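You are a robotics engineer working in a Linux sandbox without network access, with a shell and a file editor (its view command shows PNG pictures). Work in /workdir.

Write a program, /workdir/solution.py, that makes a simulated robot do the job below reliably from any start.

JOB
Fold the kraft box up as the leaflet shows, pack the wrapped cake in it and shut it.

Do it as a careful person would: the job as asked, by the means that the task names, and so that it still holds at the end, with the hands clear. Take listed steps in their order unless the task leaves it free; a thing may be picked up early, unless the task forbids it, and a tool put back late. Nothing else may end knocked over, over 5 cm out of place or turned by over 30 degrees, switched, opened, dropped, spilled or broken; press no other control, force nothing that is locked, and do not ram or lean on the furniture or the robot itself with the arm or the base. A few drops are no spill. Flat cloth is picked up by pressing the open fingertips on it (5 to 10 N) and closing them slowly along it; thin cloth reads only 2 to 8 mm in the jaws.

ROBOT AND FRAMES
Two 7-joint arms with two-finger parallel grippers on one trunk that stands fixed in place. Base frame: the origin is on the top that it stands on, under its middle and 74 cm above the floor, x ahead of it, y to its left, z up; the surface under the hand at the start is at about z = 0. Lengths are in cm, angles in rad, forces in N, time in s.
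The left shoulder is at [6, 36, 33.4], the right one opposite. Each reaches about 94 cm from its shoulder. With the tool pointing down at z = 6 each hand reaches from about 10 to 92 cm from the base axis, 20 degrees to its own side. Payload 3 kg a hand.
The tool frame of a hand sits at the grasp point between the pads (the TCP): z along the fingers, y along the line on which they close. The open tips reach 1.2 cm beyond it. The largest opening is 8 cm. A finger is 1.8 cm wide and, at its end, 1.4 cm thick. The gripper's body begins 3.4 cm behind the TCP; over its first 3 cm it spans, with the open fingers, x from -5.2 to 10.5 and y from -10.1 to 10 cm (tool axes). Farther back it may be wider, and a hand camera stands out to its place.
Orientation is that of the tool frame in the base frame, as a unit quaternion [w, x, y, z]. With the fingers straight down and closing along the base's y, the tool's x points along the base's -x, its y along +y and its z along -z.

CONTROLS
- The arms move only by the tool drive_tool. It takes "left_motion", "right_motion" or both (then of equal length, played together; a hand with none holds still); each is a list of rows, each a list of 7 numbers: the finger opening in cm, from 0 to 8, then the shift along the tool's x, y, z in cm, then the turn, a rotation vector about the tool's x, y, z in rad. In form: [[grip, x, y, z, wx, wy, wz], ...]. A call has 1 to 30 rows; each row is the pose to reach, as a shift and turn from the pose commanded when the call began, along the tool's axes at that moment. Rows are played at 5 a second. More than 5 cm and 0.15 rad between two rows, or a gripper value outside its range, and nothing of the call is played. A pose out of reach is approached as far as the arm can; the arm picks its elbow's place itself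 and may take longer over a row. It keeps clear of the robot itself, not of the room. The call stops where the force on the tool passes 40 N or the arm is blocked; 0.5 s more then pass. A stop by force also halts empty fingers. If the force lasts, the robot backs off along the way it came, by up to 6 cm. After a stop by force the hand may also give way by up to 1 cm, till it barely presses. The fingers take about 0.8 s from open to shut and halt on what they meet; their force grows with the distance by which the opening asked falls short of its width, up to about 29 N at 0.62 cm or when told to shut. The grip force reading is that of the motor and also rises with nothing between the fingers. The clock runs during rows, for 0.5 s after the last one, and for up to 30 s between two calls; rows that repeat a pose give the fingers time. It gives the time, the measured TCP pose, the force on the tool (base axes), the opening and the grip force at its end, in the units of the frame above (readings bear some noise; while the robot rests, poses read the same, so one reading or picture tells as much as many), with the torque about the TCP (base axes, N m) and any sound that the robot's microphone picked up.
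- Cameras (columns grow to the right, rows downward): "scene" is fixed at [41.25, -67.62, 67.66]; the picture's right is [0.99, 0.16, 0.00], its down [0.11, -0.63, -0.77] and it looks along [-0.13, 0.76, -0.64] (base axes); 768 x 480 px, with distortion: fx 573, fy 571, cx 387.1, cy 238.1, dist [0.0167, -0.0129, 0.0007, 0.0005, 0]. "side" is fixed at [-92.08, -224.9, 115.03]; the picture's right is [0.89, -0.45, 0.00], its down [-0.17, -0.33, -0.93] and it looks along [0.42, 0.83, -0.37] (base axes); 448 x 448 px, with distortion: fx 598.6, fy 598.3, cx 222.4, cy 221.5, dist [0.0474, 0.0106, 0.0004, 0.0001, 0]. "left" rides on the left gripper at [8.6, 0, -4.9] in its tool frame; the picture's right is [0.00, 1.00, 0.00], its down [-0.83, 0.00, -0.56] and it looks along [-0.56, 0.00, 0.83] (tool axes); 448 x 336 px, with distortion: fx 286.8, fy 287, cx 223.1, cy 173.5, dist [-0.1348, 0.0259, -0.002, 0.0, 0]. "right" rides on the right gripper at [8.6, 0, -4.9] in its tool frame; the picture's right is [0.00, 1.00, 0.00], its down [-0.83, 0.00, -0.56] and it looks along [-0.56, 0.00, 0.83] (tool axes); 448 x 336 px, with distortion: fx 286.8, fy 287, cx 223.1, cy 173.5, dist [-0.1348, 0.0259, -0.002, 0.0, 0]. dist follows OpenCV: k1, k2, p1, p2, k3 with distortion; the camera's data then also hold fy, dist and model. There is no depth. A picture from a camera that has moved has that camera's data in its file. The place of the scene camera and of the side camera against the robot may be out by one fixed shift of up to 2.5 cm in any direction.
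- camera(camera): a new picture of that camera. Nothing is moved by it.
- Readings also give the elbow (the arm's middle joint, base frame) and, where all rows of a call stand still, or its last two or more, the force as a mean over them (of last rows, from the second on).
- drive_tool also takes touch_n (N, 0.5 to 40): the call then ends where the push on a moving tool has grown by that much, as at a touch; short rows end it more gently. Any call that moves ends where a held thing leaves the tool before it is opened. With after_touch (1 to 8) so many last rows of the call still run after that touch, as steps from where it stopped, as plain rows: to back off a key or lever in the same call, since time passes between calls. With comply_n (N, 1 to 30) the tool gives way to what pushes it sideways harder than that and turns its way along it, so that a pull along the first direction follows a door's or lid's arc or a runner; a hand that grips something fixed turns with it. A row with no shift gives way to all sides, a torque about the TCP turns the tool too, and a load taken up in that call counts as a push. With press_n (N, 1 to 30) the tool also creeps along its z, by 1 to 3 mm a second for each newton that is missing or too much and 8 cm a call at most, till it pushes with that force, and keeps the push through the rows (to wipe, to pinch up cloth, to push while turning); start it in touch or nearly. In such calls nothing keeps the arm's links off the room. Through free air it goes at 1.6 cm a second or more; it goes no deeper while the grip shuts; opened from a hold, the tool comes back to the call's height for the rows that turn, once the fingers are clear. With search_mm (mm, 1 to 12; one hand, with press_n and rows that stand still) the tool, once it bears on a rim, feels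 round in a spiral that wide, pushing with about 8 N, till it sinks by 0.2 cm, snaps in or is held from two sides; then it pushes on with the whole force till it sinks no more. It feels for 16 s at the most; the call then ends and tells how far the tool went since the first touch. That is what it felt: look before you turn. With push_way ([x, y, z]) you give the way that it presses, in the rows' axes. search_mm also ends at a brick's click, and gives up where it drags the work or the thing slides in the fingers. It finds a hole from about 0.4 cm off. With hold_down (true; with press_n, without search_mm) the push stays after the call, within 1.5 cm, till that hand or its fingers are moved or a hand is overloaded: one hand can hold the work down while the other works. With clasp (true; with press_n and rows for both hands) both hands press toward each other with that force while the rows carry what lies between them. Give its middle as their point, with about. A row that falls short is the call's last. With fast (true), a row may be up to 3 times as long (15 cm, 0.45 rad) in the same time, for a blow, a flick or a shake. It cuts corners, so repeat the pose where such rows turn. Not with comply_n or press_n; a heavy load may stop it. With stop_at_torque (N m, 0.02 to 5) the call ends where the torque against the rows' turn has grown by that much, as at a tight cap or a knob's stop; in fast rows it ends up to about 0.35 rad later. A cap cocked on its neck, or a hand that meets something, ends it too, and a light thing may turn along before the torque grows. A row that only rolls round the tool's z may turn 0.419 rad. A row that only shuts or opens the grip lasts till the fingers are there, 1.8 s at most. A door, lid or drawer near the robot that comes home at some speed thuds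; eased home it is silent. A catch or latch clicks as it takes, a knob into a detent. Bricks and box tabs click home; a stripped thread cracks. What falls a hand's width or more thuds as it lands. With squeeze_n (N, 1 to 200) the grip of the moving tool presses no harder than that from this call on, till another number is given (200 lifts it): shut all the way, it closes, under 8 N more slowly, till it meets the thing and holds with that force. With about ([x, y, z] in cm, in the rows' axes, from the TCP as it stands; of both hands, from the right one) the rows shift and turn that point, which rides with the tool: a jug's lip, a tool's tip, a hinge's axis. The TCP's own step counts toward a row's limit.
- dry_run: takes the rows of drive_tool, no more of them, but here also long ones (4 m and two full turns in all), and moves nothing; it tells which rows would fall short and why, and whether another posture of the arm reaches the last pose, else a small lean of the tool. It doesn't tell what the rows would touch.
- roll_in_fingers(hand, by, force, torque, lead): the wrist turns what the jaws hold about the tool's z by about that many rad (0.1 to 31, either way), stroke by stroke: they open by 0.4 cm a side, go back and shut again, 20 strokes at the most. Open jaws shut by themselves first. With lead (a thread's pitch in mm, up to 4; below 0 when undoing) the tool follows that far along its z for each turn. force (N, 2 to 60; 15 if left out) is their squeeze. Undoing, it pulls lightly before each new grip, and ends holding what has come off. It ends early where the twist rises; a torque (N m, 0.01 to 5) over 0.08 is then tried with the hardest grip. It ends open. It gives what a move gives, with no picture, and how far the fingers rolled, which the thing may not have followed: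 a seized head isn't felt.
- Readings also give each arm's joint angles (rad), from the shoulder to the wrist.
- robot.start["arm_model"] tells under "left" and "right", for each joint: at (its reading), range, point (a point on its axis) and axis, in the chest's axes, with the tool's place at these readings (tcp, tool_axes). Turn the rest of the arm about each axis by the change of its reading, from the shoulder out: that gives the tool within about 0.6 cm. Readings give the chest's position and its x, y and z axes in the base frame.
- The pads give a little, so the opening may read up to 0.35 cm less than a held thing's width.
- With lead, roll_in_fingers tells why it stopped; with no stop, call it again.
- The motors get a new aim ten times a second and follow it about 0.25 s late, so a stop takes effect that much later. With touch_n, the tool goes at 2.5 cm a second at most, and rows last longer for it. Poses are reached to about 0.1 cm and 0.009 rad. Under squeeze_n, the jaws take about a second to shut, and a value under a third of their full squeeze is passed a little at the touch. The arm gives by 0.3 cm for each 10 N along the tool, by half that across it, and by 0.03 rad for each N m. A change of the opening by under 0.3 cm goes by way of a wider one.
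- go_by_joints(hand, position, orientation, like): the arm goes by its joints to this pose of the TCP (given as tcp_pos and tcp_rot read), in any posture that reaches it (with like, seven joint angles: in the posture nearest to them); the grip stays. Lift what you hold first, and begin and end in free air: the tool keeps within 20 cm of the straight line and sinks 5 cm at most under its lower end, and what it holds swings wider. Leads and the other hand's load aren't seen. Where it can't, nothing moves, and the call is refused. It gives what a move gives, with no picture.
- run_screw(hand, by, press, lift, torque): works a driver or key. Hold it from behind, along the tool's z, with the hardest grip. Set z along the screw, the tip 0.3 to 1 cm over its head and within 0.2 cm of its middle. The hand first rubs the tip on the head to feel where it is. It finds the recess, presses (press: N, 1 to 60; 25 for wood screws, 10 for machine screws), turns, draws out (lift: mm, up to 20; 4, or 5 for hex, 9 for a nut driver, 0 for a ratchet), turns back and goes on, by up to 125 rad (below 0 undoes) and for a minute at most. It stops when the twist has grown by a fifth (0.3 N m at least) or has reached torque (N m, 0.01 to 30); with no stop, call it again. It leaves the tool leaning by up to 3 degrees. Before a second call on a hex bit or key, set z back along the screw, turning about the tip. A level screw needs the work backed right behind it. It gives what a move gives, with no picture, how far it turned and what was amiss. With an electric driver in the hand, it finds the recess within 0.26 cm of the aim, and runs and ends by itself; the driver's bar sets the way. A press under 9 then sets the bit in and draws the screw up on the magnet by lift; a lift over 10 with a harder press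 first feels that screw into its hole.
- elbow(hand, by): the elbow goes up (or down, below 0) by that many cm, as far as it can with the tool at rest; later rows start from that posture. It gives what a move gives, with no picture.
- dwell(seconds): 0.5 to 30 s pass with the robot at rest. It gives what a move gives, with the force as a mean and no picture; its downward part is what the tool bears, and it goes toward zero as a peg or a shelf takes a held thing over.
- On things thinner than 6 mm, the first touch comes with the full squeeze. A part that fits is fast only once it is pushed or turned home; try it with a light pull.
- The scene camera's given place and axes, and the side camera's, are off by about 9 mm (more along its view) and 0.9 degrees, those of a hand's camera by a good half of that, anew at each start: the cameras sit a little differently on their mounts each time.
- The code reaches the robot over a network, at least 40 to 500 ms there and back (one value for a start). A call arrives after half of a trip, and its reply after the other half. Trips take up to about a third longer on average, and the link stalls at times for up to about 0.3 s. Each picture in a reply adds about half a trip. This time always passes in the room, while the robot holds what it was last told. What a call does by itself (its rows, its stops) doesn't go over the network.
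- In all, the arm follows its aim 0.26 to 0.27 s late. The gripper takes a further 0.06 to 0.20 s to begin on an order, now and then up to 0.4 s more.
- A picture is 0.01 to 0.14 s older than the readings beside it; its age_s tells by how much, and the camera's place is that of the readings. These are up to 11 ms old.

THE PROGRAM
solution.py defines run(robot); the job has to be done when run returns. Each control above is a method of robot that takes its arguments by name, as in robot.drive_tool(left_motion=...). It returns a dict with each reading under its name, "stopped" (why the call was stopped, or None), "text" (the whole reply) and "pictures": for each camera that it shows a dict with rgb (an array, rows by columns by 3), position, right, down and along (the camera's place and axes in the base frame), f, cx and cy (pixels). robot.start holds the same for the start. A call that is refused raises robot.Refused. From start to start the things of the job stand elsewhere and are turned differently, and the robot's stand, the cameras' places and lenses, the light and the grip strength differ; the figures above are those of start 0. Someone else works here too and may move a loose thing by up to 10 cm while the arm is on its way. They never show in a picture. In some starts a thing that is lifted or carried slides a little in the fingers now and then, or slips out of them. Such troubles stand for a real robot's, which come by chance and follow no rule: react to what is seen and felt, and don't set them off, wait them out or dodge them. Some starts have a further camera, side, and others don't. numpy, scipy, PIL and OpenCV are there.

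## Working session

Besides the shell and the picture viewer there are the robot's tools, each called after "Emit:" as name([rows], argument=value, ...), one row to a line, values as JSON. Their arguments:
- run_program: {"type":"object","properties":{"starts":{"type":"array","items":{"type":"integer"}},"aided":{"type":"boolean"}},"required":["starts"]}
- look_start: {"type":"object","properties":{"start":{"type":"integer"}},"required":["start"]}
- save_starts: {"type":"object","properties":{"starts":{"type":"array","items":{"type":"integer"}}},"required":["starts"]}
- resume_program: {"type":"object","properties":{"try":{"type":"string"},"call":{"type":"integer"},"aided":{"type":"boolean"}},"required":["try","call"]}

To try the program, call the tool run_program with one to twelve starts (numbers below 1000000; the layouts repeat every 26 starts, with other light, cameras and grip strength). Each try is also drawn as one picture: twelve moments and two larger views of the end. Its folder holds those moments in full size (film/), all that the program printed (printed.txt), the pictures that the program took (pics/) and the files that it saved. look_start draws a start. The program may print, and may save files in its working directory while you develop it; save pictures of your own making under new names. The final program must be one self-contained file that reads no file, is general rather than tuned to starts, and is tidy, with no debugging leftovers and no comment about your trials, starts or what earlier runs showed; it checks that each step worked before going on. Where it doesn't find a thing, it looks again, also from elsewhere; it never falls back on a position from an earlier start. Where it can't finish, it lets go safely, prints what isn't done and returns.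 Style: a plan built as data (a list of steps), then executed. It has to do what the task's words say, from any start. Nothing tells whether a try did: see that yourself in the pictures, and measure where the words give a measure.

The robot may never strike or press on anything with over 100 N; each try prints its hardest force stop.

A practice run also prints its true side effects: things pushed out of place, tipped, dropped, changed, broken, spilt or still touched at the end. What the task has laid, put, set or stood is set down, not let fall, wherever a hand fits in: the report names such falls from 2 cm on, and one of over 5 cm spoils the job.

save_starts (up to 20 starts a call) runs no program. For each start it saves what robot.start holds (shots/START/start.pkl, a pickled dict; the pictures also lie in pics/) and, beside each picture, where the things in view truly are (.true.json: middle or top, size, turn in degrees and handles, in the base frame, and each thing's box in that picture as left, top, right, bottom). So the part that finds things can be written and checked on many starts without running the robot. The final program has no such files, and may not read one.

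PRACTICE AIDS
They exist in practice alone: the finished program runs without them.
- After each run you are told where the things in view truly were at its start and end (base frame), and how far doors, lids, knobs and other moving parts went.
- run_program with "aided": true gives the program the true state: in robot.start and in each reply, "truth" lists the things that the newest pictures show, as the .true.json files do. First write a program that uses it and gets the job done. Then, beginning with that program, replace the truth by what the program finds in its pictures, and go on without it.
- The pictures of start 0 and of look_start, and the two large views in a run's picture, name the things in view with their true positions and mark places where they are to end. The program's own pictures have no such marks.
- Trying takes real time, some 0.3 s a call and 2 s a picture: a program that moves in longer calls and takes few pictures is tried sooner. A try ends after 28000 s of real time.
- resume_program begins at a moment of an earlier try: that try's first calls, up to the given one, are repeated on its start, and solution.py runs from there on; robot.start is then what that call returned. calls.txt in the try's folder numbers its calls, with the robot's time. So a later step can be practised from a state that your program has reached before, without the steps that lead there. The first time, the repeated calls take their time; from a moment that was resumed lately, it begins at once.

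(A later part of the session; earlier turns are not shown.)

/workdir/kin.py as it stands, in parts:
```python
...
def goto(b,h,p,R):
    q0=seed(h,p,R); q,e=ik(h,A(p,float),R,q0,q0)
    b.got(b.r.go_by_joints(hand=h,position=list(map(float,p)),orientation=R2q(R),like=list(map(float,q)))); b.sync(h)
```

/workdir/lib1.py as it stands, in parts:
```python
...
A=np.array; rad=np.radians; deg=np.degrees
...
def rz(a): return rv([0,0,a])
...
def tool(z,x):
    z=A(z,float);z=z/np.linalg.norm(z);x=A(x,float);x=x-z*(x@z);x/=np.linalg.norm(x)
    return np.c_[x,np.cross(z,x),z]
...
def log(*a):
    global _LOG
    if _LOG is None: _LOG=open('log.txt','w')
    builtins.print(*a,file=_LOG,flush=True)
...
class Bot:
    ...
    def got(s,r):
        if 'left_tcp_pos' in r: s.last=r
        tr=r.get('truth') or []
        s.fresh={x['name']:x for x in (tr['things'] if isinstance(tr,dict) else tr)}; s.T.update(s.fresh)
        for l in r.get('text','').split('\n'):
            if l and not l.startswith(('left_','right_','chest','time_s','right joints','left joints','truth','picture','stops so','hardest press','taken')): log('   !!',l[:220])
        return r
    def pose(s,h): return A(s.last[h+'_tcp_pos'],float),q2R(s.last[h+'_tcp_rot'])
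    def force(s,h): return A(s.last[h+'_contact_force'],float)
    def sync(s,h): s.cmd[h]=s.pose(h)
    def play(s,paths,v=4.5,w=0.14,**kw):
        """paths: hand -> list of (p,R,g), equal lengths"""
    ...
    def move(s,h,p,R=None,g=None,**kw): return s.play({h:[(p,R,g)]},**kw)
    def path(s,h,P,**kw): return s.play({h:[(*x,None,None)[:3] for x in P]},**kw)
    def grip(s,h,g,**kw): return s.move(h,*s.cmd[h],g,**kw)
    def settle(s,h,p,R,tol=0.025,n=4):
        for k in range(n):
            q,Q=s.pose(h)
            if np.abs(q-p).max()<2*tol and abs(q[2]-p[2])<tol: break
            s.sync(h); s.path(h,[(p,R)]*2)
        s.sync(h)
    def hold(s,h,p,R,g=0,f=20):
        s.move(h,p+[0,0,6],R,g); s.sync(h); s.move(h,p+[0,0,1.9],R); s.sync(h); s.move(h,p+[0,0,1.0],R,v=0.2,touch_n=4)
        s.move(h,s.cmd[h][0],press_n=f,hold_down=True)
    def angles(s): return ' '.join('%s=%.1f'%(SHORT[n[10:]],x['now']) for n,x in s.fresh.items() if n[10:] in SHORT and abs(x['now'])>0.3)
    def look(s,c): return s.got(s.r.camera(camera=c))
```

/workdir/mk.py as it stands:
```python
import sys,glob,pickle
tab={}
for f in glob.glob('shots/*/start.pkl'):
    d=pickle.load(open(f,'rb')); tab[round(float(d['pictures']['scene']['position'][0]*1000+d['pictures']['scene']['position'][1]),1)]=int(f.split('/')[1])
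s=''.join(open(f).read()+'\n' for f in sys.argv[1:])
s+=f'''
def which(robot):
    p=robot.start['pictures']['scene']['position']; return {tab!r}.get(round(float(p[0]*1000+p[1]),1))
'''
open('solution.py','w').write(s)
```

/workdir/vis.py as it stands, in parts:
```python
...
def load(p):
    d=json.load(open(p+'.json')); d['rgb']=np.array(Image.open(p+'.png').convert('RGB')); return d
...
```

```bash
cd /workdir && ls pics start0/pics shots/0 shots/0/pics runs | head -120; cat shots/0/pics/000_scene.true.json | head -c 3500
```

```text
pics:

runs:
003_start0
004_start0
005_start9
006_start9
007_start9
008_start9
009_start9
010_start2
011_start9
012_start9
013_start9
014_start9
015_start35
015_start9
017_start35
017_start61
017_start87
017_start9
018_start35
018_start61
018_start9
019_start9
020_start5
020_start6
020_start8
021_start9
022_start9
023_start9
024_start9

shots/0:
pics
start.pkl

shots/0/pics:
000_left.json
000_left.png
000_left.true.json
000_right.json
000_right.png
000_right.true.json
000_scene.json
000_scene.png
000_scene.true.json
000_side.json
000_side.png
000_side.true.json

start0/pics:
000_left.json
000_left.png
000_right.json
000_right.png
000_scene.json
000_scene.png
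000_side.json
000_side.png
{"time_s": 0.0, "things": [{"name": "kraft box", "centre": [13.4, 13.0, 0.1], "size": [17.1, 12.2, 0.2], "yaw": -93.0, "tilt": 0, "foot_top_z": [0.0, 0.2], "box": [256, 195, 347, 259]}, {"name": "wrapped cake", "centre": [21.4, -25.2, 2.7], "size": [5.6, 12.5, 4.6], "yaw": 12.0, "tilt": 0, "foot_top_z": [0.4, 5.0], "box": [251, 342, 305, 440]}, {"name": "kraft box inside", "top": [13.8, 13.0, 0.2], "size": [13.2, 9.6], "yaw": -93.0}, {"name": "box leaflet", "centre": [60.4, 10.8, 13.3], "size": [42.0, 19.3, 26.5], "yaw": -88.0, "tilt": 0, "foot_top_z": [0.0, 26.5], "box": [501, 122, 667, 365]}, {"name": "kraft box tuck flap", "centre": [41.9, 11.6, 0.1], "handles": [[44.4, 11.5, 0.1]], "moves": "turns", "axis": [-0.05, -1.0, 0.0], "pivot": [38.6, 11.7, 0.1], "now": -0.0, "shut_open": [90.0, 0.0], "box": [429, 221, 475, 277]}, {"name": "kraft box right lid wing", "centre": [32.2, 1.5, 0.1], "handles": [[33.2, -1.4, 0.1]], "moves": "turns", "axis": [-1.0, 0.05, 0.0], "pivot": [32.2, 4.3, 0.1], "now": 0.0, "shut_open": [90.0, 0.0], "box": [362, 262, 425, 297]}, {"name": "kraft box left lid wing", "centre": [33.2, 22.5, 0.1], "handles": [[34.6, 25.3, 0.1]], "moves": "turns", "axis": [1.0, -0.05, 0.0], "pivot": [32.9, 19.8, 0.1], "now": 0.0, "shut_open": [90.0, 0.0], "box": [382, 196, 439, 220]}, {"name": "kraft box lid", "centre": [32.6, 12.0, 0.1], "moves": "turns", "axis": [-0.05, -1.0, 0.0], "pivot": [26.6, 12.3, 0.1], "now": -0.0, "shut_open": [90.0, 0.0], "box": [361, 211, 441, 274]}, {"name": "kraft box right back ear", "centre": [22.3, 1.4, 0.1], "handles": [[21.8, -0.7, 0.1]], "moves": "turns", "axis": [-1.0, 0.05, 0.0], "pivot": [22.7, 4.2, 0.1], "now": 0.0, "shut_open": [90.0, 0.0], "box": [313, 258, 360, 286]}, {"name": "kraft box left back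 ear", "centre": [23.4, 23.6, 0.1], "handles": [[23.1, 25.8, 0.1]], "moves": "turns", "axis": [1.0, -0.05, 0.0], "pivot": [23.5, 20.8, 0.1], "now": 0.0, "shut_open": [90.0, 0.0], "box": [348, 189, 384, 209]}]}
```

View /workdir/start0/pics/000_scene.png

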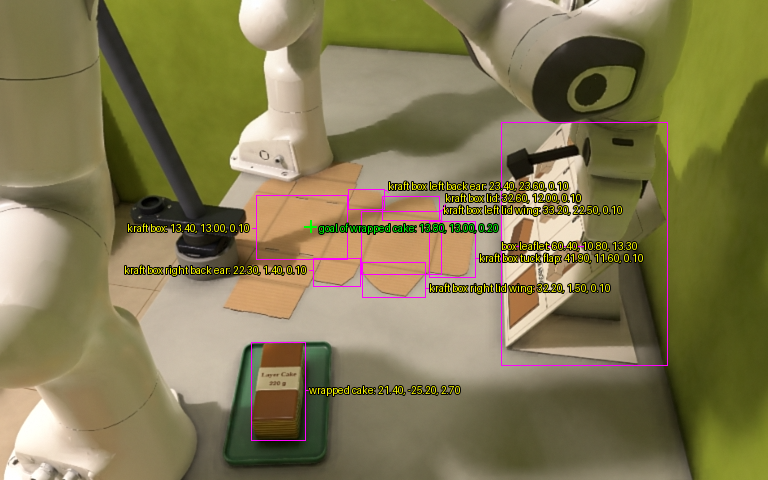

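```bash
cd /workdir && ls shots; ls runs/024_start9 runs/024_start9/pics runs/024_start9/film; cat runs/024_start9/log.txt | sed 's/np.float64(\([-0-9.]*\))/\1/g' | cut -c1-150; cat runs/024_start9/printed.txt | tail -20; ls /tmp/*.png 2>/dev/null | head -50
```

```text
0
1
10
11
113
12
13
14
15
16
17
18
19
2
20
21
22
23
24
25
3
35
4
5
6
61
7
8
87
9
runs/024_start9:
calls.txt
film
film.png
log.txt
pics
printed.txt
solution.py

runs/024_start9/film:
00_0s.png
01_13s.png
02_23s.png
03_29s.png
04_45s.png
05_63s.png
06_74s.png
07_96s.png
08_108s.png
09_116s.png
10_131s.png
11_142s.png

runs/024_start9/pics:
000_left.json
000_left.png
000_right.json
000_right.png
000_scene.json
000_scene.png
000_side.json
000_side.png
011_right.json
011_right.png
   !! stopped in row 5 (left hand): the force on the tool changed by as much as was asked; the commanded pose now lies on the row's line, as far along
hold [-6.84, 24.15, 1.41] [-2.5, -0.6, 16.7] |  t=9
ready [15.28, 20.64, 1.29] [0.5, -0.5, -0.7] |  t=18
push [14.98, 20.6, 1.26] [8.9, -1.7, 1.3] |  t=19
arc [13.93, 20.66, 4.79] [8.2, -4.2, 5.6] | rw=33.5 t=21
rel [15.53, 20.62, 5.06] [0.2, 0.7, -0.3] | rw=11.1 t=22
f60 [11.04, 20.58, 5.13] [1.7, -0.5, 0.1] | rw=67.7 t=26
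to 90 hold 0 [8.85, 20.69, 5.81] [0.2, 0.8, 0.4] | rw=88.1 t=28
    rel [12.62, 20.6, 3.59] [-0.6, -0.2, 0.6] | rw=52.1 t=29
to 90 hold 8 [8.87, 20.66, 5.89] [1.6, -0.9, 0.6] | rw=87.8 t=40
    rel [12.62, 20.65, 3.55] [0.1, 0.1, -0.1] | rw=52.4 t=41
to 35 hold 0 [12.53, 20.7, 3.92] [0.8, 0.5, 0.8] | rw=53.0 t=42
    rel [13.08, 20.7, 1.67] [-0.4, 0.5, 0.1] | rw=49.9 t=44
to 25 hold 0 [12.75, 20.54, 3.12] [1.6, -0.5, 0.4] | rw=51.3 t=45
    rel [13.13, 20.68, 1.63] [-0.9, -0.4, -0.7] | rw=49.7 t=46
to 10 hold 0 [13.12, 20.65, 2.04] [0.2, -0.0, -0.6] | rw=49.7 t=47
    rel [13.19, 20.64, 1.66] [-0.4, 0.3, -0.1] | rw=49.7 t=48
to 10 hold 8 [13.13, 20.56, 2.02] [0.1, -0.1, 0.6] | rw=49.6 t=58
    rel [13.14, 20.57, 1.59] [-0.0, 0.1, 0.5] | rw=49.3 t=59
to 1 hold 0 [11.33, 20.61, 1.5] [0.8, -0.2, -0.6] | rw=0.9 t=63
    rel [9.99, 20.59, 4.7] [-0.0, 0.5, -0.5] | rw=17.7 t=65
to 60 hold 0 [10.98, 20.6, 5.12] [0.1, -0.4, 0.3] | rw=65.3 t=69
    rel [13.09, 20.64, 2.47] [1.0, 0.9, 0.4] | rw=43.0 t=70
to 90 hold 0 [8.81, 20.62, 5.82] [0.9, 0.1, 0.3] | rw=86.1 t=72
    rel [12.68, 20.6, 3.49] [0.9, -0.1, -0.3] | rw=48.5 t=74
to 130 hold 0 [5.85, 20.73, 4.75] [1.3, 0.5, -0.2] | rw=126.7 t=77
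    rel [11.66, 20.6, 4.83] [0.1, -0.4, 0.2] | rw=63.5 t=79
to 178 hold 0 [4.36, 20.67, 1.96] [-0.2, -4.4, 8.4] | rw=172.0 t=82
    rel [9.98, 20.68, 5.64] [-0.3, -0.2, -0.4] | rw=90.4 t=84
to 180 hold 8 [4.26, 20.54, 1.96] [3.5, -4.4, 12.2] | rw=172.0 t=96
    rel [9.83, 20.76, 5.71] [-0.2, 0.1, -0.4] | rw=103.4 t=98
to 70 hold 0 [8.3, 20.7, 5.7] [-0.1, 0.2, -0.7] | rw=66.5 t=102
    rel [7.15, 20.65, 5.86] [0.2, -0.6, 0.8] | rw=80.5 t=103
to 45 hold 0 [9.95, 20.7, 4.57] [-0.9, -0.3, 0.4] | rw=42.0 t=105
    rel [8.3, 20.71, 5.64] [0.5, -0.1, 0.5] | rw=66.2 t=106
to 1 hold 0 [11.41, 20.66, 1.54] [-0.3, 0.2, -0.3] | rw=1.3 t=108
    rel [10.12, 20.61, 4.55] [0.4, -1.2, -0.4] | rw=31.7 t=110
to 90 hold 0 [8.73, 20.56, 5.87] [0.3, -0.7, -0.3] | rw=86.2 t=114
    rel [12.66, 20.72, 3.53] [0.6, -0.4, 0.6] | rw=52.0 t=116
   !! stopped in row 5 (left hand): the force on the tool changed by as much as was asked; the commanded pose now lies on the row's line, as far along
pinch [10.4, 20.44, 4.4] [-1.7, -1.2, 2.5] | rw=54.1 t=134
Z15 [10.45, 20.19, 5.96] [-3.2, 0.8, -1.3] | rw=54.6 B=11.2 L=-10.2 t=136
Z30 [10.47, 19.54, 7.71] [-2.5, -0.7, -3.9] | rw=55.4 B=23.8 L=-21.2 t=137
Z45 [10.56, 18.56, 9.25] [-2.6, 2.7, -2.2] | rw=55.2 B=37.6 L=-34.5 t=138
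Z60 [10.65, 17.2, 10.5] [-1.7, 5.5, 1.1] | rw=54.7 B=52.1 L=-49.1 t=139
open [10.61, 17.28, 10.46] [-0.5, -0.0, 1.0] | rw=51.8 B=15.7 L=-20.8 t=142
/tmp/a.png
/tmp/all.png
/tmp/sheet0.png
/tmp/sheet1.png
/tmp/sheet2.png
/tmp/sheet3.png
/tmp/sheet4.png
```

View /workdir/runs/024_start9/film.png

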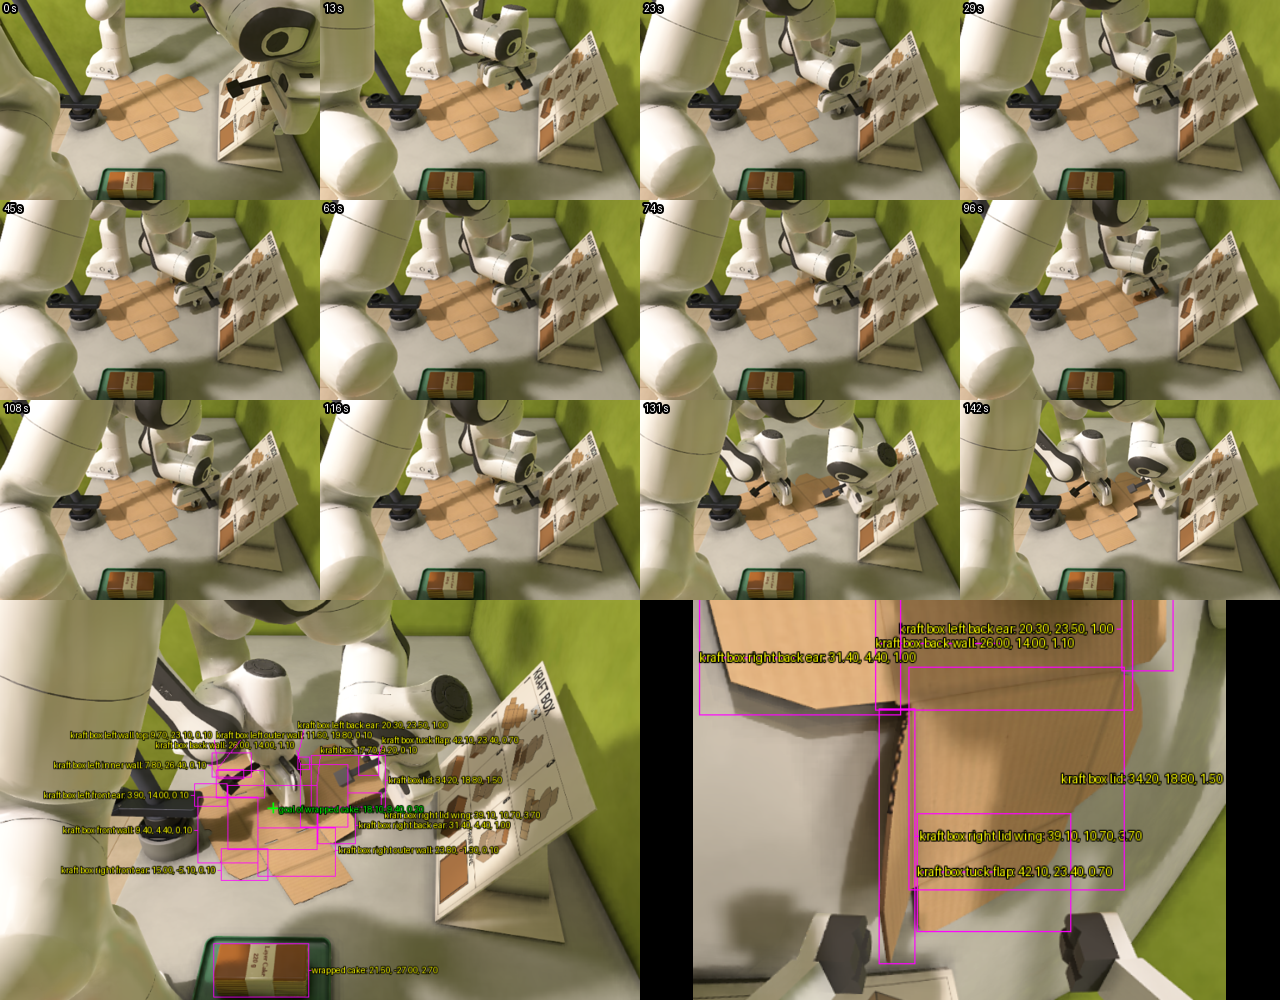

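```bash
cd /workdir && python3 -c "
from PIL import Image
import glob
ims=[Image.open(f'shots/{s}/pics/000_{c}.png') for s,c in ((9,'left'),(9,'right'),(14,'right'),(21,'right'),(13,'left'),(24,'right'))]
W=Image.new('RGB',(448*3,336*2))
for i,m in enumerate(ims): W.paste(m,(448*(i%3),336*(i//3)))
W.save('/tmp/a.png')"; head -c 1500 runs/024_start9/calls.txt
```

```text
1 1.8 s drive_tool
2 4.2 s go_by_joints
3 5.4 s drive_tool
4 6.4 s drive_tool
5 8.2 s drive_tool
6 9.2 s drive_tool
7 12.4 s go_by_joints
8 13.6 s drive_tool
9 13.9 s camera
10 15.1 s drive_tool
11 16.3 s drive_tool
12 17.6 s drive_tool
13 19.0 s drive_tool
14 20.8 s drive_tool
15 22.0 s drive_tool
16 23.2 s drive_tool
17 26.0 s drive_tool
18 27.5 s drive_tool
19 29.1 s drive_tool
20 30.9 s drive_tool
21 39.7 s dwell
22 41.3 s drive_tool
23 42.3 s drive_tool
24 43.8 s drive_tool
25 45.0 s drive_tool
26 46.2 s drive_tool
27 47.1 s drive_tool
28 48.2 s drive_tool
29 49.2 s drive_tool
30 58.0 s dwell
31 59.0 s drive_tool
32 61.2 s drive_tool
33 63.2 s drive_tool
34 64.7 s drive_tool
35 66.7 s drive_tool
36 68.8 s drive_tool
37 70.2 s drive_tool
38 72.4 s drive_tool
39 74.0 s drive_tool
40 76.7 s drive_tool
41 78.7 s drive_tool
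42 82.2 s drive_tool
43 84.5 s drive_tool
44 87.2 s drive_tool
45 96.0 s dwell
46 98.2 s drive_tool
47 100.2 s drive_tool
48 102.0 s drive_tool
49 103.3 s drive_tool
50 104.9 s drive_tool
51 106.1 s drive_tool
52 108.2 s drive_tool
53 109.6 s drive_tool
54 111.7 s drive_tool
55 114.0 s drive_tool
56 115.7 s drive_tool
57 117.3 s drive_tool
58 119.4 s drive_tool
59 122.7 s go_by_joints
60 124.8 s drive_tool
61 125.9 s drive_tool
62 127.8 s drive_tool
63 128.8 s drive_tool
64 131.2 s go_by_joints
65 132.6 s drive_tool
66 134.2 s drive_tool
67 135.5 s drive_tool
68 136.9 s drive_tool
69 138.2 s drive_tool
70 139.4 s drive_tool
71 141.8 s drive_tool
```

View /tmp/a.png

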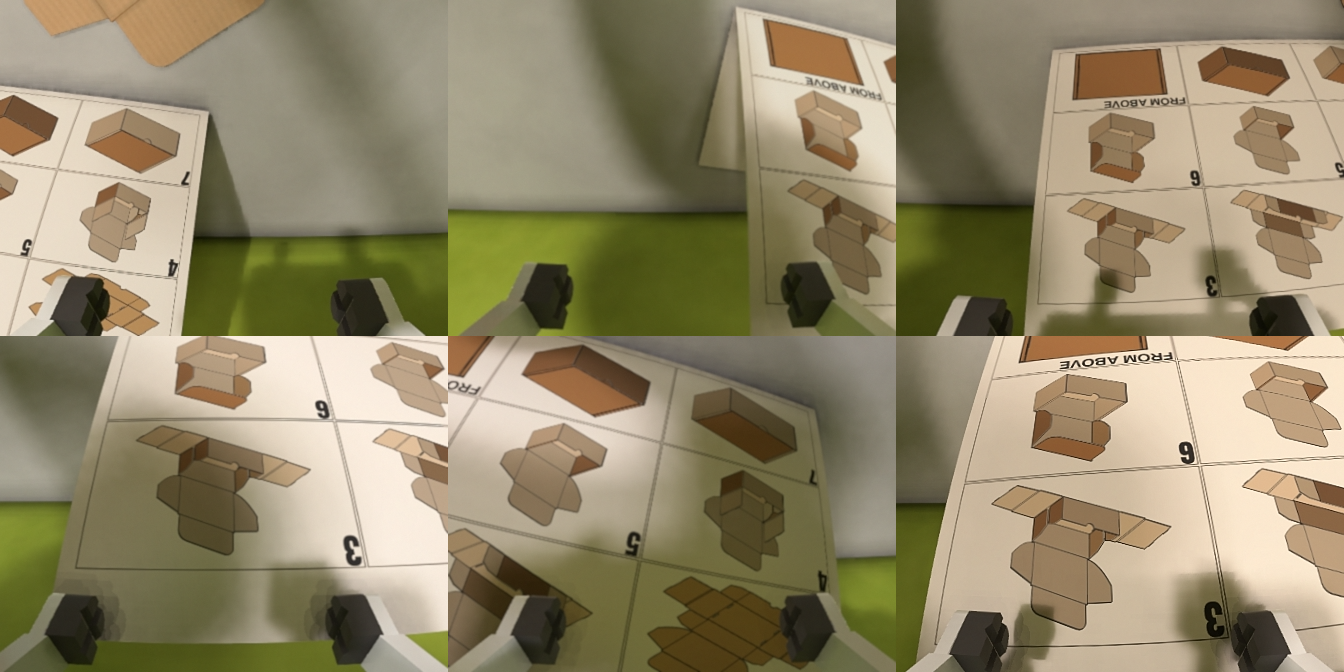

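```bash
cd /workdir && python3 -c "
from PIL import Image
ims=[Image.open(f'shots/{s}/pics/000_{c}.png').rotate(180).resize((896,672),Image.LANCZOS) for s,c in ((21,'right'),(14,'right'),(13,'left'),(24,'right'))]
W=Image.new('RGB',(896*2,672*2))
for i,m in enumerate(ims): W.paste(m,(896*(i%2),672*(i//2)))
W.save('/tmp/a.png')"
```

```text
(no output)
```

View /tmp/a.png

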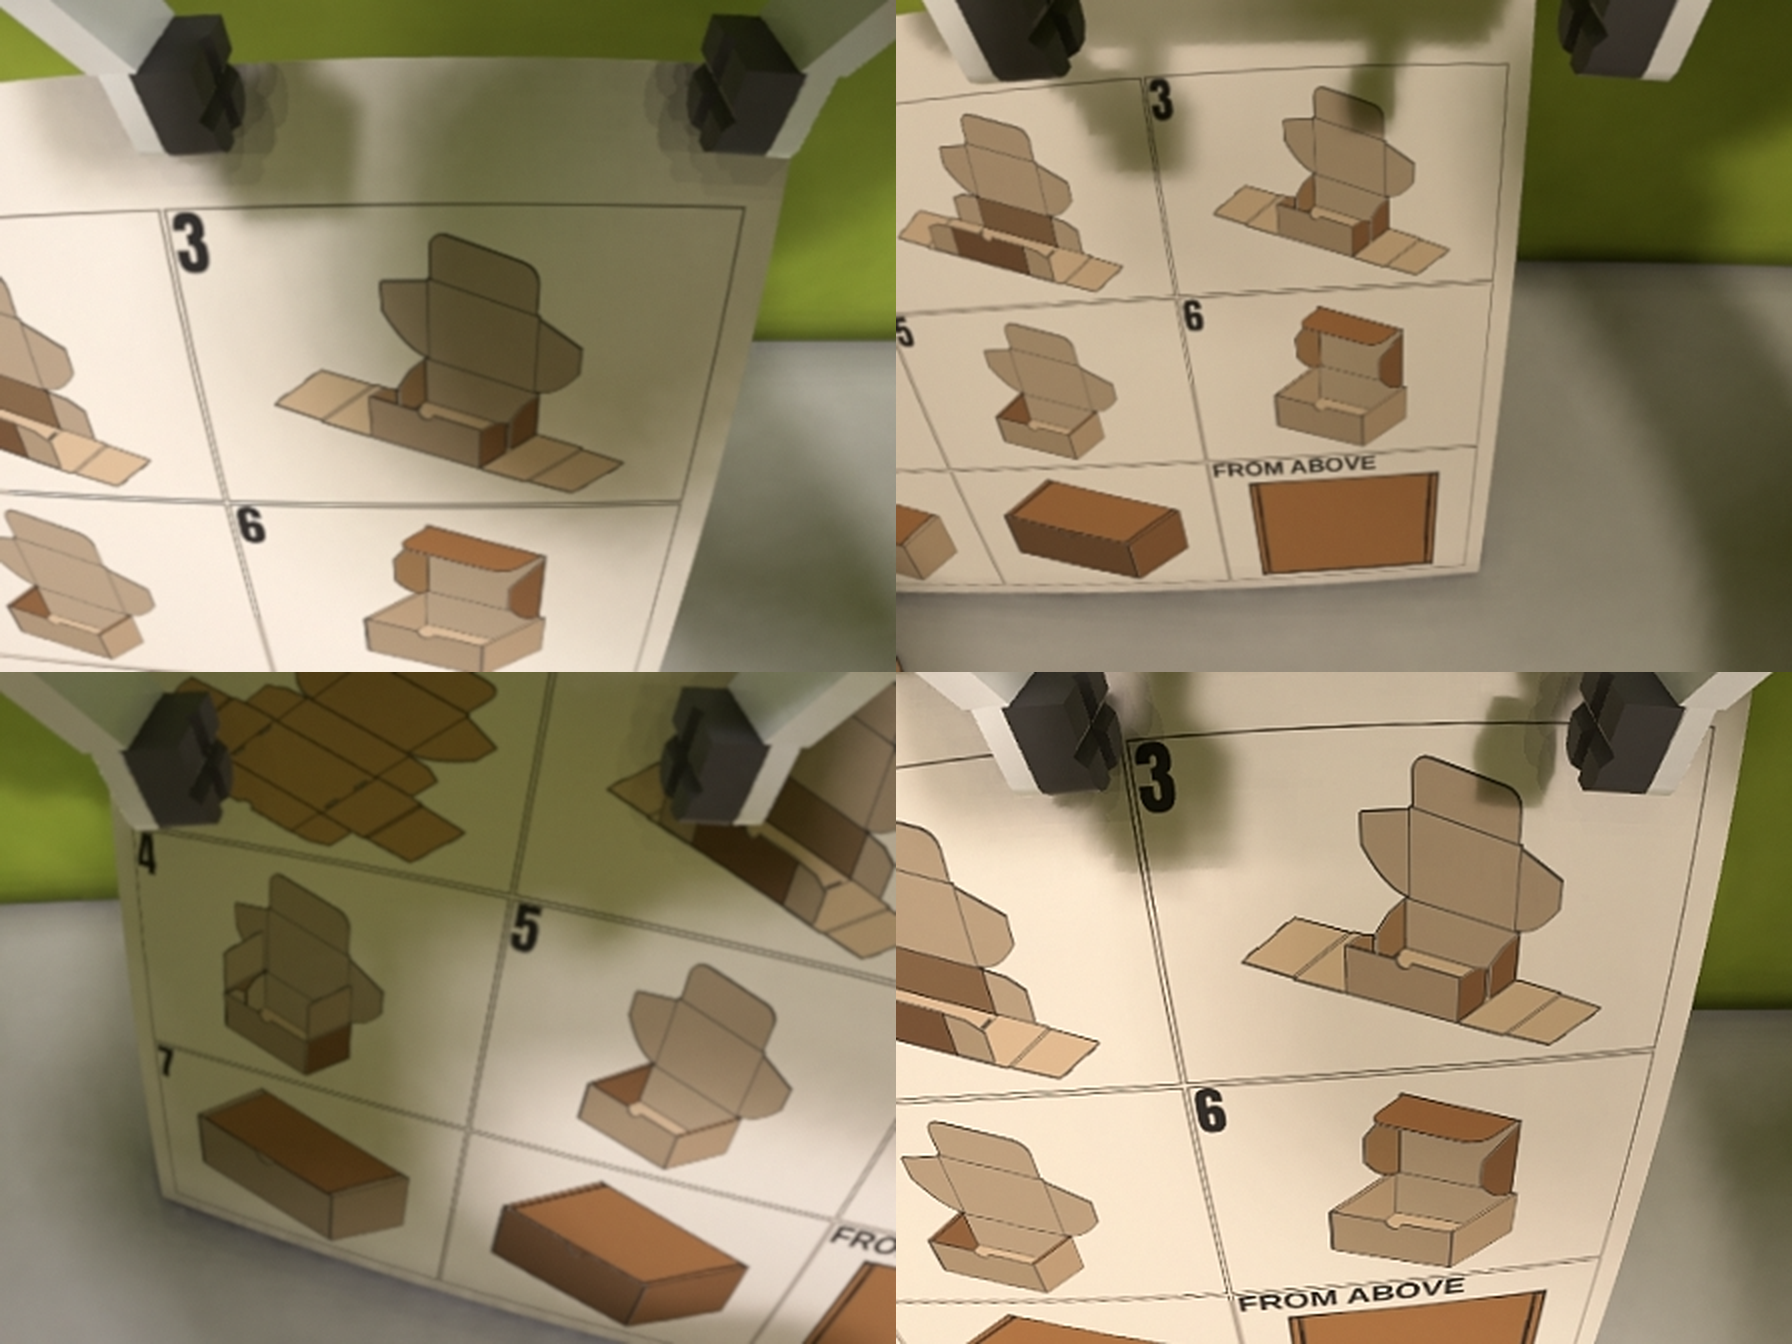

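```bash
cd /workdir && cat geo.py; cat > lay.py <<'E'
import json,glob,numpy as np,cv2,pickle
L={}
for s in range(26):
    T={}
    for f in glob.glob(f'shots/{s}/pics/*.true.json'):
        for t in json.load(open(f))['things']: T[t['name']]=t
    L[s]={k:(v['centre'],v.get('size'),v.get('yaw')) for k,v in T.items() if k in('kraft box','wrapped cake','cake tray','box leaflet','red t-shirt','yellow t-shirt')}
pickle.dump(L,open('lay.pkl','wb'))
half=[(0,-13.3),(8.33,-13.1),(11.7,-12.9),(14,-11.5),(14,-6.3),(8.5,-6.2),(16.25,-6.1),(16.25,-5.7),(23.25,-5.7),(23.25,5.7),(16.25,5.7),(16.25,6.1),(8.5,6.2),(14,6.3),(14,11.5),(11.7,12.9),(8.33,13.1),(7.75,13.5),(11.5,15.2),(14.1,18.5),(14.1,22.6),(7.75,25),(7.3,25.3),(7.3,31.85)]
OUT=np.array(half+[(-u,v) for u,v in half[::-1]])
if __name__=='__main__':
    k=2.0; W,H=int(110*k),int(150*k); S=np.full((H*4,W*7,3),255,np.uint8)
    for s in range(26):
        im=np.full((H,W,3),245,np.uint8); c=np.array(L[s]['wrapped cake'][0]); m=-np.sign(c[1])
        px=lambda P:np.int32(np.c_[(np.array(P)[:,0]+35)*k,(75-np.array(P)[:,1])*k])
        def poly(c,yaw,P,col):
            a=np.radians(yaw); R=np.array([[np.cos(a),-np.sin(a)],[np.sin(a),np.cos(a)]]); cv2.fillPoly(im,[px(np.array(P)@R.T+c[:2])],col)
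        rect=lambda a,b:[(-a/2,-b/2),(a/2,-b/2),(a/2,b/2),(-a/2,b/2)]
        b=L[s]['kraft box']; poly(b[0],b[2],OUT,(110,170,220))
        t=L[s]['wrapped cake']; poly(t[0],t[2],rect(13,19),(60,140,40)); poly(t[0],t[2],rect(5.6,12.5),(20,60,140))
        if 'box leaflet' in L[s]: t=L[s]['box leaflet']; poly(t[0],t[2],rect(42,19.3),(160,160,160))
        for p,r in(((0,0),4.5),((6,36),8),((6,-36),8)): cv2.circle(im,tuple(map(int,px([p])[0])),int(r*k),(0,0,0),1)
        for p in((6,36),(6,-36)): cv2.circle(im,tuple(map(int,px([p])[0])),int(29*k),(200,120,120),1)
        cv2.line(im,*map(tuple,px([(31,-75),(31,75)]).tolist()),(0,0,255),1)
        cv2.putText(im,str(s),(3,16),0,0.6,(0,0,0),2); im[-1]=0; im[:,-1]=0
        S[s//7*H:s//7*H+H,s%7*W:s%7*W+W]=im
    cv2.imwrite('/tmp/a.png',S)
E
python3 lay.py
```

```text
import json,pickle,numpy as np,collections
acc=collections.defaultdict(lambda:collections.defaultdict(list))
for s in range(26):
    t={}
    for c in ('scene','side','left','right'):
        for x in json.load(open(f'shots/{s}/pics/000_{c}.true.json'))['things']: t[x['name']]=x
    b=t['kraft box']; c=np.array(b['centre']); 
    far=t.get('kraft box tuck flap') or t.get('kraft box lid')
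    a=np.radians(b['yaw'])
    if 'kraft box tuck flap' in t:
        d=np.array(t['kraft box tuck flap']['centre'])-c; a=np.arctan2(d[1],d[0])-np.pi/2
    R=np.array([[np.cos(a),-np.sin(a),0],[np.sin(a),np.cos(a),0],[0,0,1]])
    print(s,round(np.degrees(a),1),b['yaw'],end='; ')
    for n,x in t.items():
        if n.startswith('kraft'):
            for k in('centre','pivot','top'):
                if k in x: acc[n][k].append(R.T@(np.array(x[k])-c))
            if 'handles' in x: acc[n]['h'].append(R.T@(np.array(x['handles'][0])-c))
            if 'axis' in x: acc[n]['axis'].append(R.T@np.array(x['axis']))
            if 'shut_open' in x: acc[n]['so'].append(x['shut_open'])
print()
for n in sorted(acc):
    print(n,len(next(iter(acc[n].values()))),{k:np.round(np.mean(v,0),2).tolist() for k,v in acc[n].items()})
```

View /tmp/a.png

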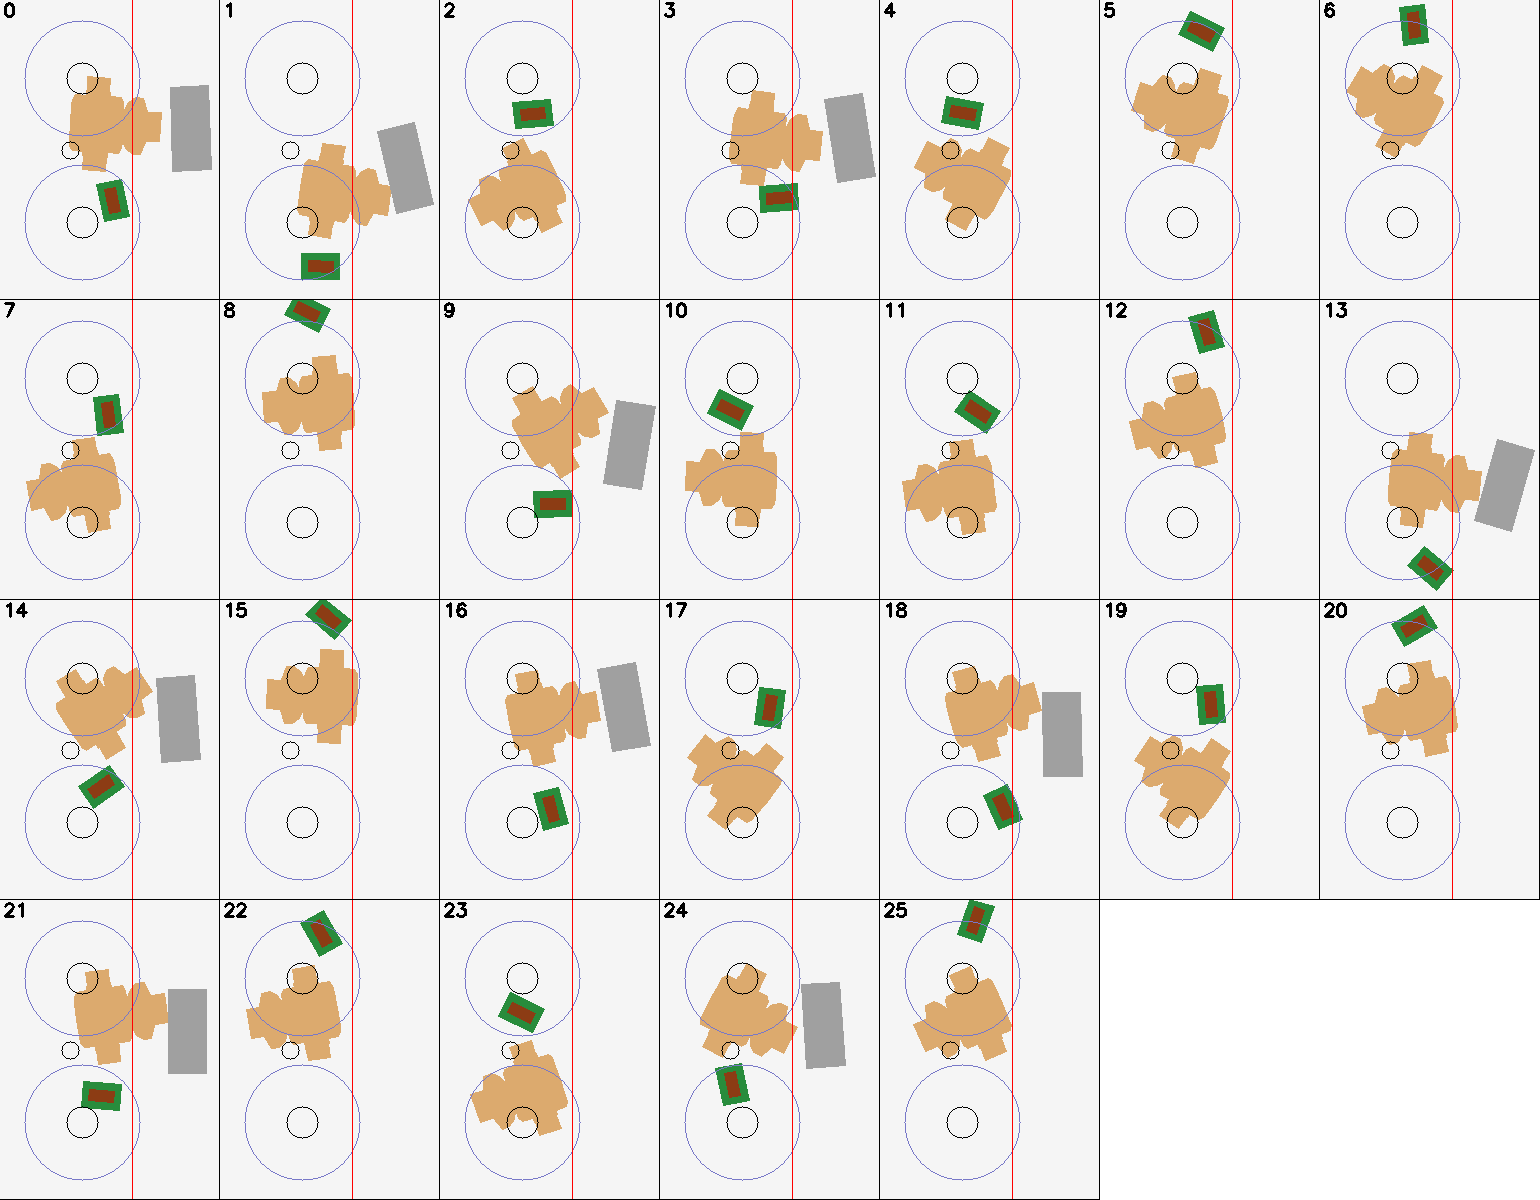

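```bash
cd /workdir
cat > e4.py <<'E'
def run(robot):
    b=Bot(robot); V=which(robot); h='right'
    S=dict(c=A([18.1,8.8,0]),B=rz(rad(-58.6)))
    def upd():
        t=b.T['kraft box']; l=b.T['kraft box lid']; S['c']=A([*t['centre'][:2],0]); d=A(l['pivot'])-S['c']; S['B']=rz(np.arctan2(d[1],d[0])-np.pi/2)
    W=lambda u,v,z:S['c']+S['B']@A([u,v,z])
    def st(tag,h='right'):
        upd(); log(tag,np.round(S['B'].T@(b.pose(h)[0]-S['c']),2).tolist(),(S['B'].T@b.force(h)).round(1).tolist(),'g=%.2f/%.0f'%(b.last[h+'_gripper_width'],b.last[h+'_grip_force']),'|',b.angles(),S['c'][:2].tolist(),'t=%.0f'%b.last['time_s'])
    b.play({'right':[([38,-18,20],None,7.6)],'left':[([40,35,28],None,0)]})
    K=A([0,0,1.]); L=6.35
    def frame(): return W(7.75,20.6,0),S['B'][:,0]
    H,d=frame()
    def P(a,z,phi,yoff):
        phi=rad(phi); n=d*np.cos(phi)+K*np.sin(phi); t=d*np.sin(phi)-K*np.cos(phi)
        return H+a*d+z*K-yoff*n-1.23*t,tool(t,np.cross(K,d)*-1)
    g=7.6; a=1.5; t0={9:-1.2,35:-0.6,61:-1.2}[V]; N={9:20,35:20,61:14}[V]; sq={9:8,35:8,61:5}[V]
    p,R=P(-a,8,t0,-g/2-1.45); goto(b,h,p,R); b.look(h)
    b.move(h,*P(-a,0.8,t0,-g/2-1.45)); b.settle(h,*P(-a,0.6,t0,-g/2-1.45),n=2); st('above')
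    b.move(h,*P(-a,0.2,t0,-g/2-1.45),v=0.2); b.move(h,*b.cmd[h],press_n=N); st('press')
    b.grip(h,0,squeeze_n=sq); st('shut')
    g=b.last[h+'_gripper_width']; a=g+1.45-L; H=b.cmd[h][0]+(L-g/2)*-d; H[2]=0
    b.path(h,[P(-a,0.2,f,-g/2-1.45) for f in np.linspace(t0,32,9)[1:]],press_n=N,push_way=[0,0,1]); st('tilt')
    b.got(robot.dwell(seconds=2)); st('dwell')
    b.move(h,*P(-a,2.0,32,-g/2-1.45),7.9); st('rel'); b.sync(h)
    H,d=frame(); g=5.5
    b.move(h,*P(L+0.5,4,0,g/2),g); b.settle(h,*P(L+0.5,0.65,0,g/2),n=2); st('fork')
    th=b.T['kraft box right lid wing']['now']
    if th<6: return
    b.grip(h,0,squeeze_n=sq); st('fork shut')
    de=0.1+L*np.sin(rad(th))-0.65
    for seg in ((th,45),(45,90)):
        b.path(h,[P(L*np.cos(rad(t))-0.5*de/np.tan(rad(t)),0.1+L*np.sin(rad(t))-de,0,0) for t in np.linspace(*seg,8)[1:]]); st('fork %d'%seg[1])
    H,d=frame(); r=b.pose(h)[0][2]-1.33; b.sync(h)
    b.path(h,[P(-r*np.sin(rad(f)),0.1+r*np.cos(rad(f)),f,0) for f in np.linspace(0,40,7)[1:]]); st('t130')
    H,d=frame(); g=2.5
    Q=lambda t,f,g:(*P(r*np.cos(rad(t))+0.1*np.sin(rad(t)),0.1+r*np.sin(rad(t))-0.1*np.cos(rad(t)),f,g/2),g)
    b.path(h,[Q(130,40,0.9),Q(131,40,1.7),Q(132,38,g)],squeeze_n=200); st('open')
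    b.path(h,[Q(t,f,g) for t,f in zip(np.linspace(132,168,7)[1:],np.linspace(38,0,7)[1:])]); st('t168')
    b.got(robot.dwell(seconds=5)); st('dwell')
    b.path(h,[Q(t,0,g) for t in (150,130,110,90)]+[P(1.5,8,0,0)]); st('rel')
    # Z-fold
    H,d=frame(); B=S['B']
    RL=B@tool([0,0,-1],[0,-1,0]); goto(b,'left',W(-5,-4,12),RL); b.hold('left',W(-5,-4,0),RL,g=5,f=12)
    th=rad(b.T['kraft box right lid wing']['now']); p,R=P(4*np.cos(th),8,0,0); b.move(h,p,R,5)
    p,R=P(0,3.6,0,0); b.move(h,p,R); b.grip(h,0); st('pinch')
    for t in (30,60,80,100,115,130,145):
        ok=b.move(h,p+B@A([0,7.2*(np.cos(rad(t))-1),7.2*np.sin(rad(t))]),v=1); st('Z%d'%t)
        if not ok or np.linalg.norm(b.force(h))>14: break
    b.got(robot.dwell(seconds=4)); st('dwell')
    t=min(t,90); b.move(h,p+B@A([0,7.2*(np.cos(rad(t))-1),7.2*np.sin(rad(t))]),v=1); st('back')
    b.grip(h,6); b.move(h,b.cmd[h][0]+[0,0,8]); st('open')
E
python3 mk.py lib1.py kin.py e4.py
```

```text
(no output)
```

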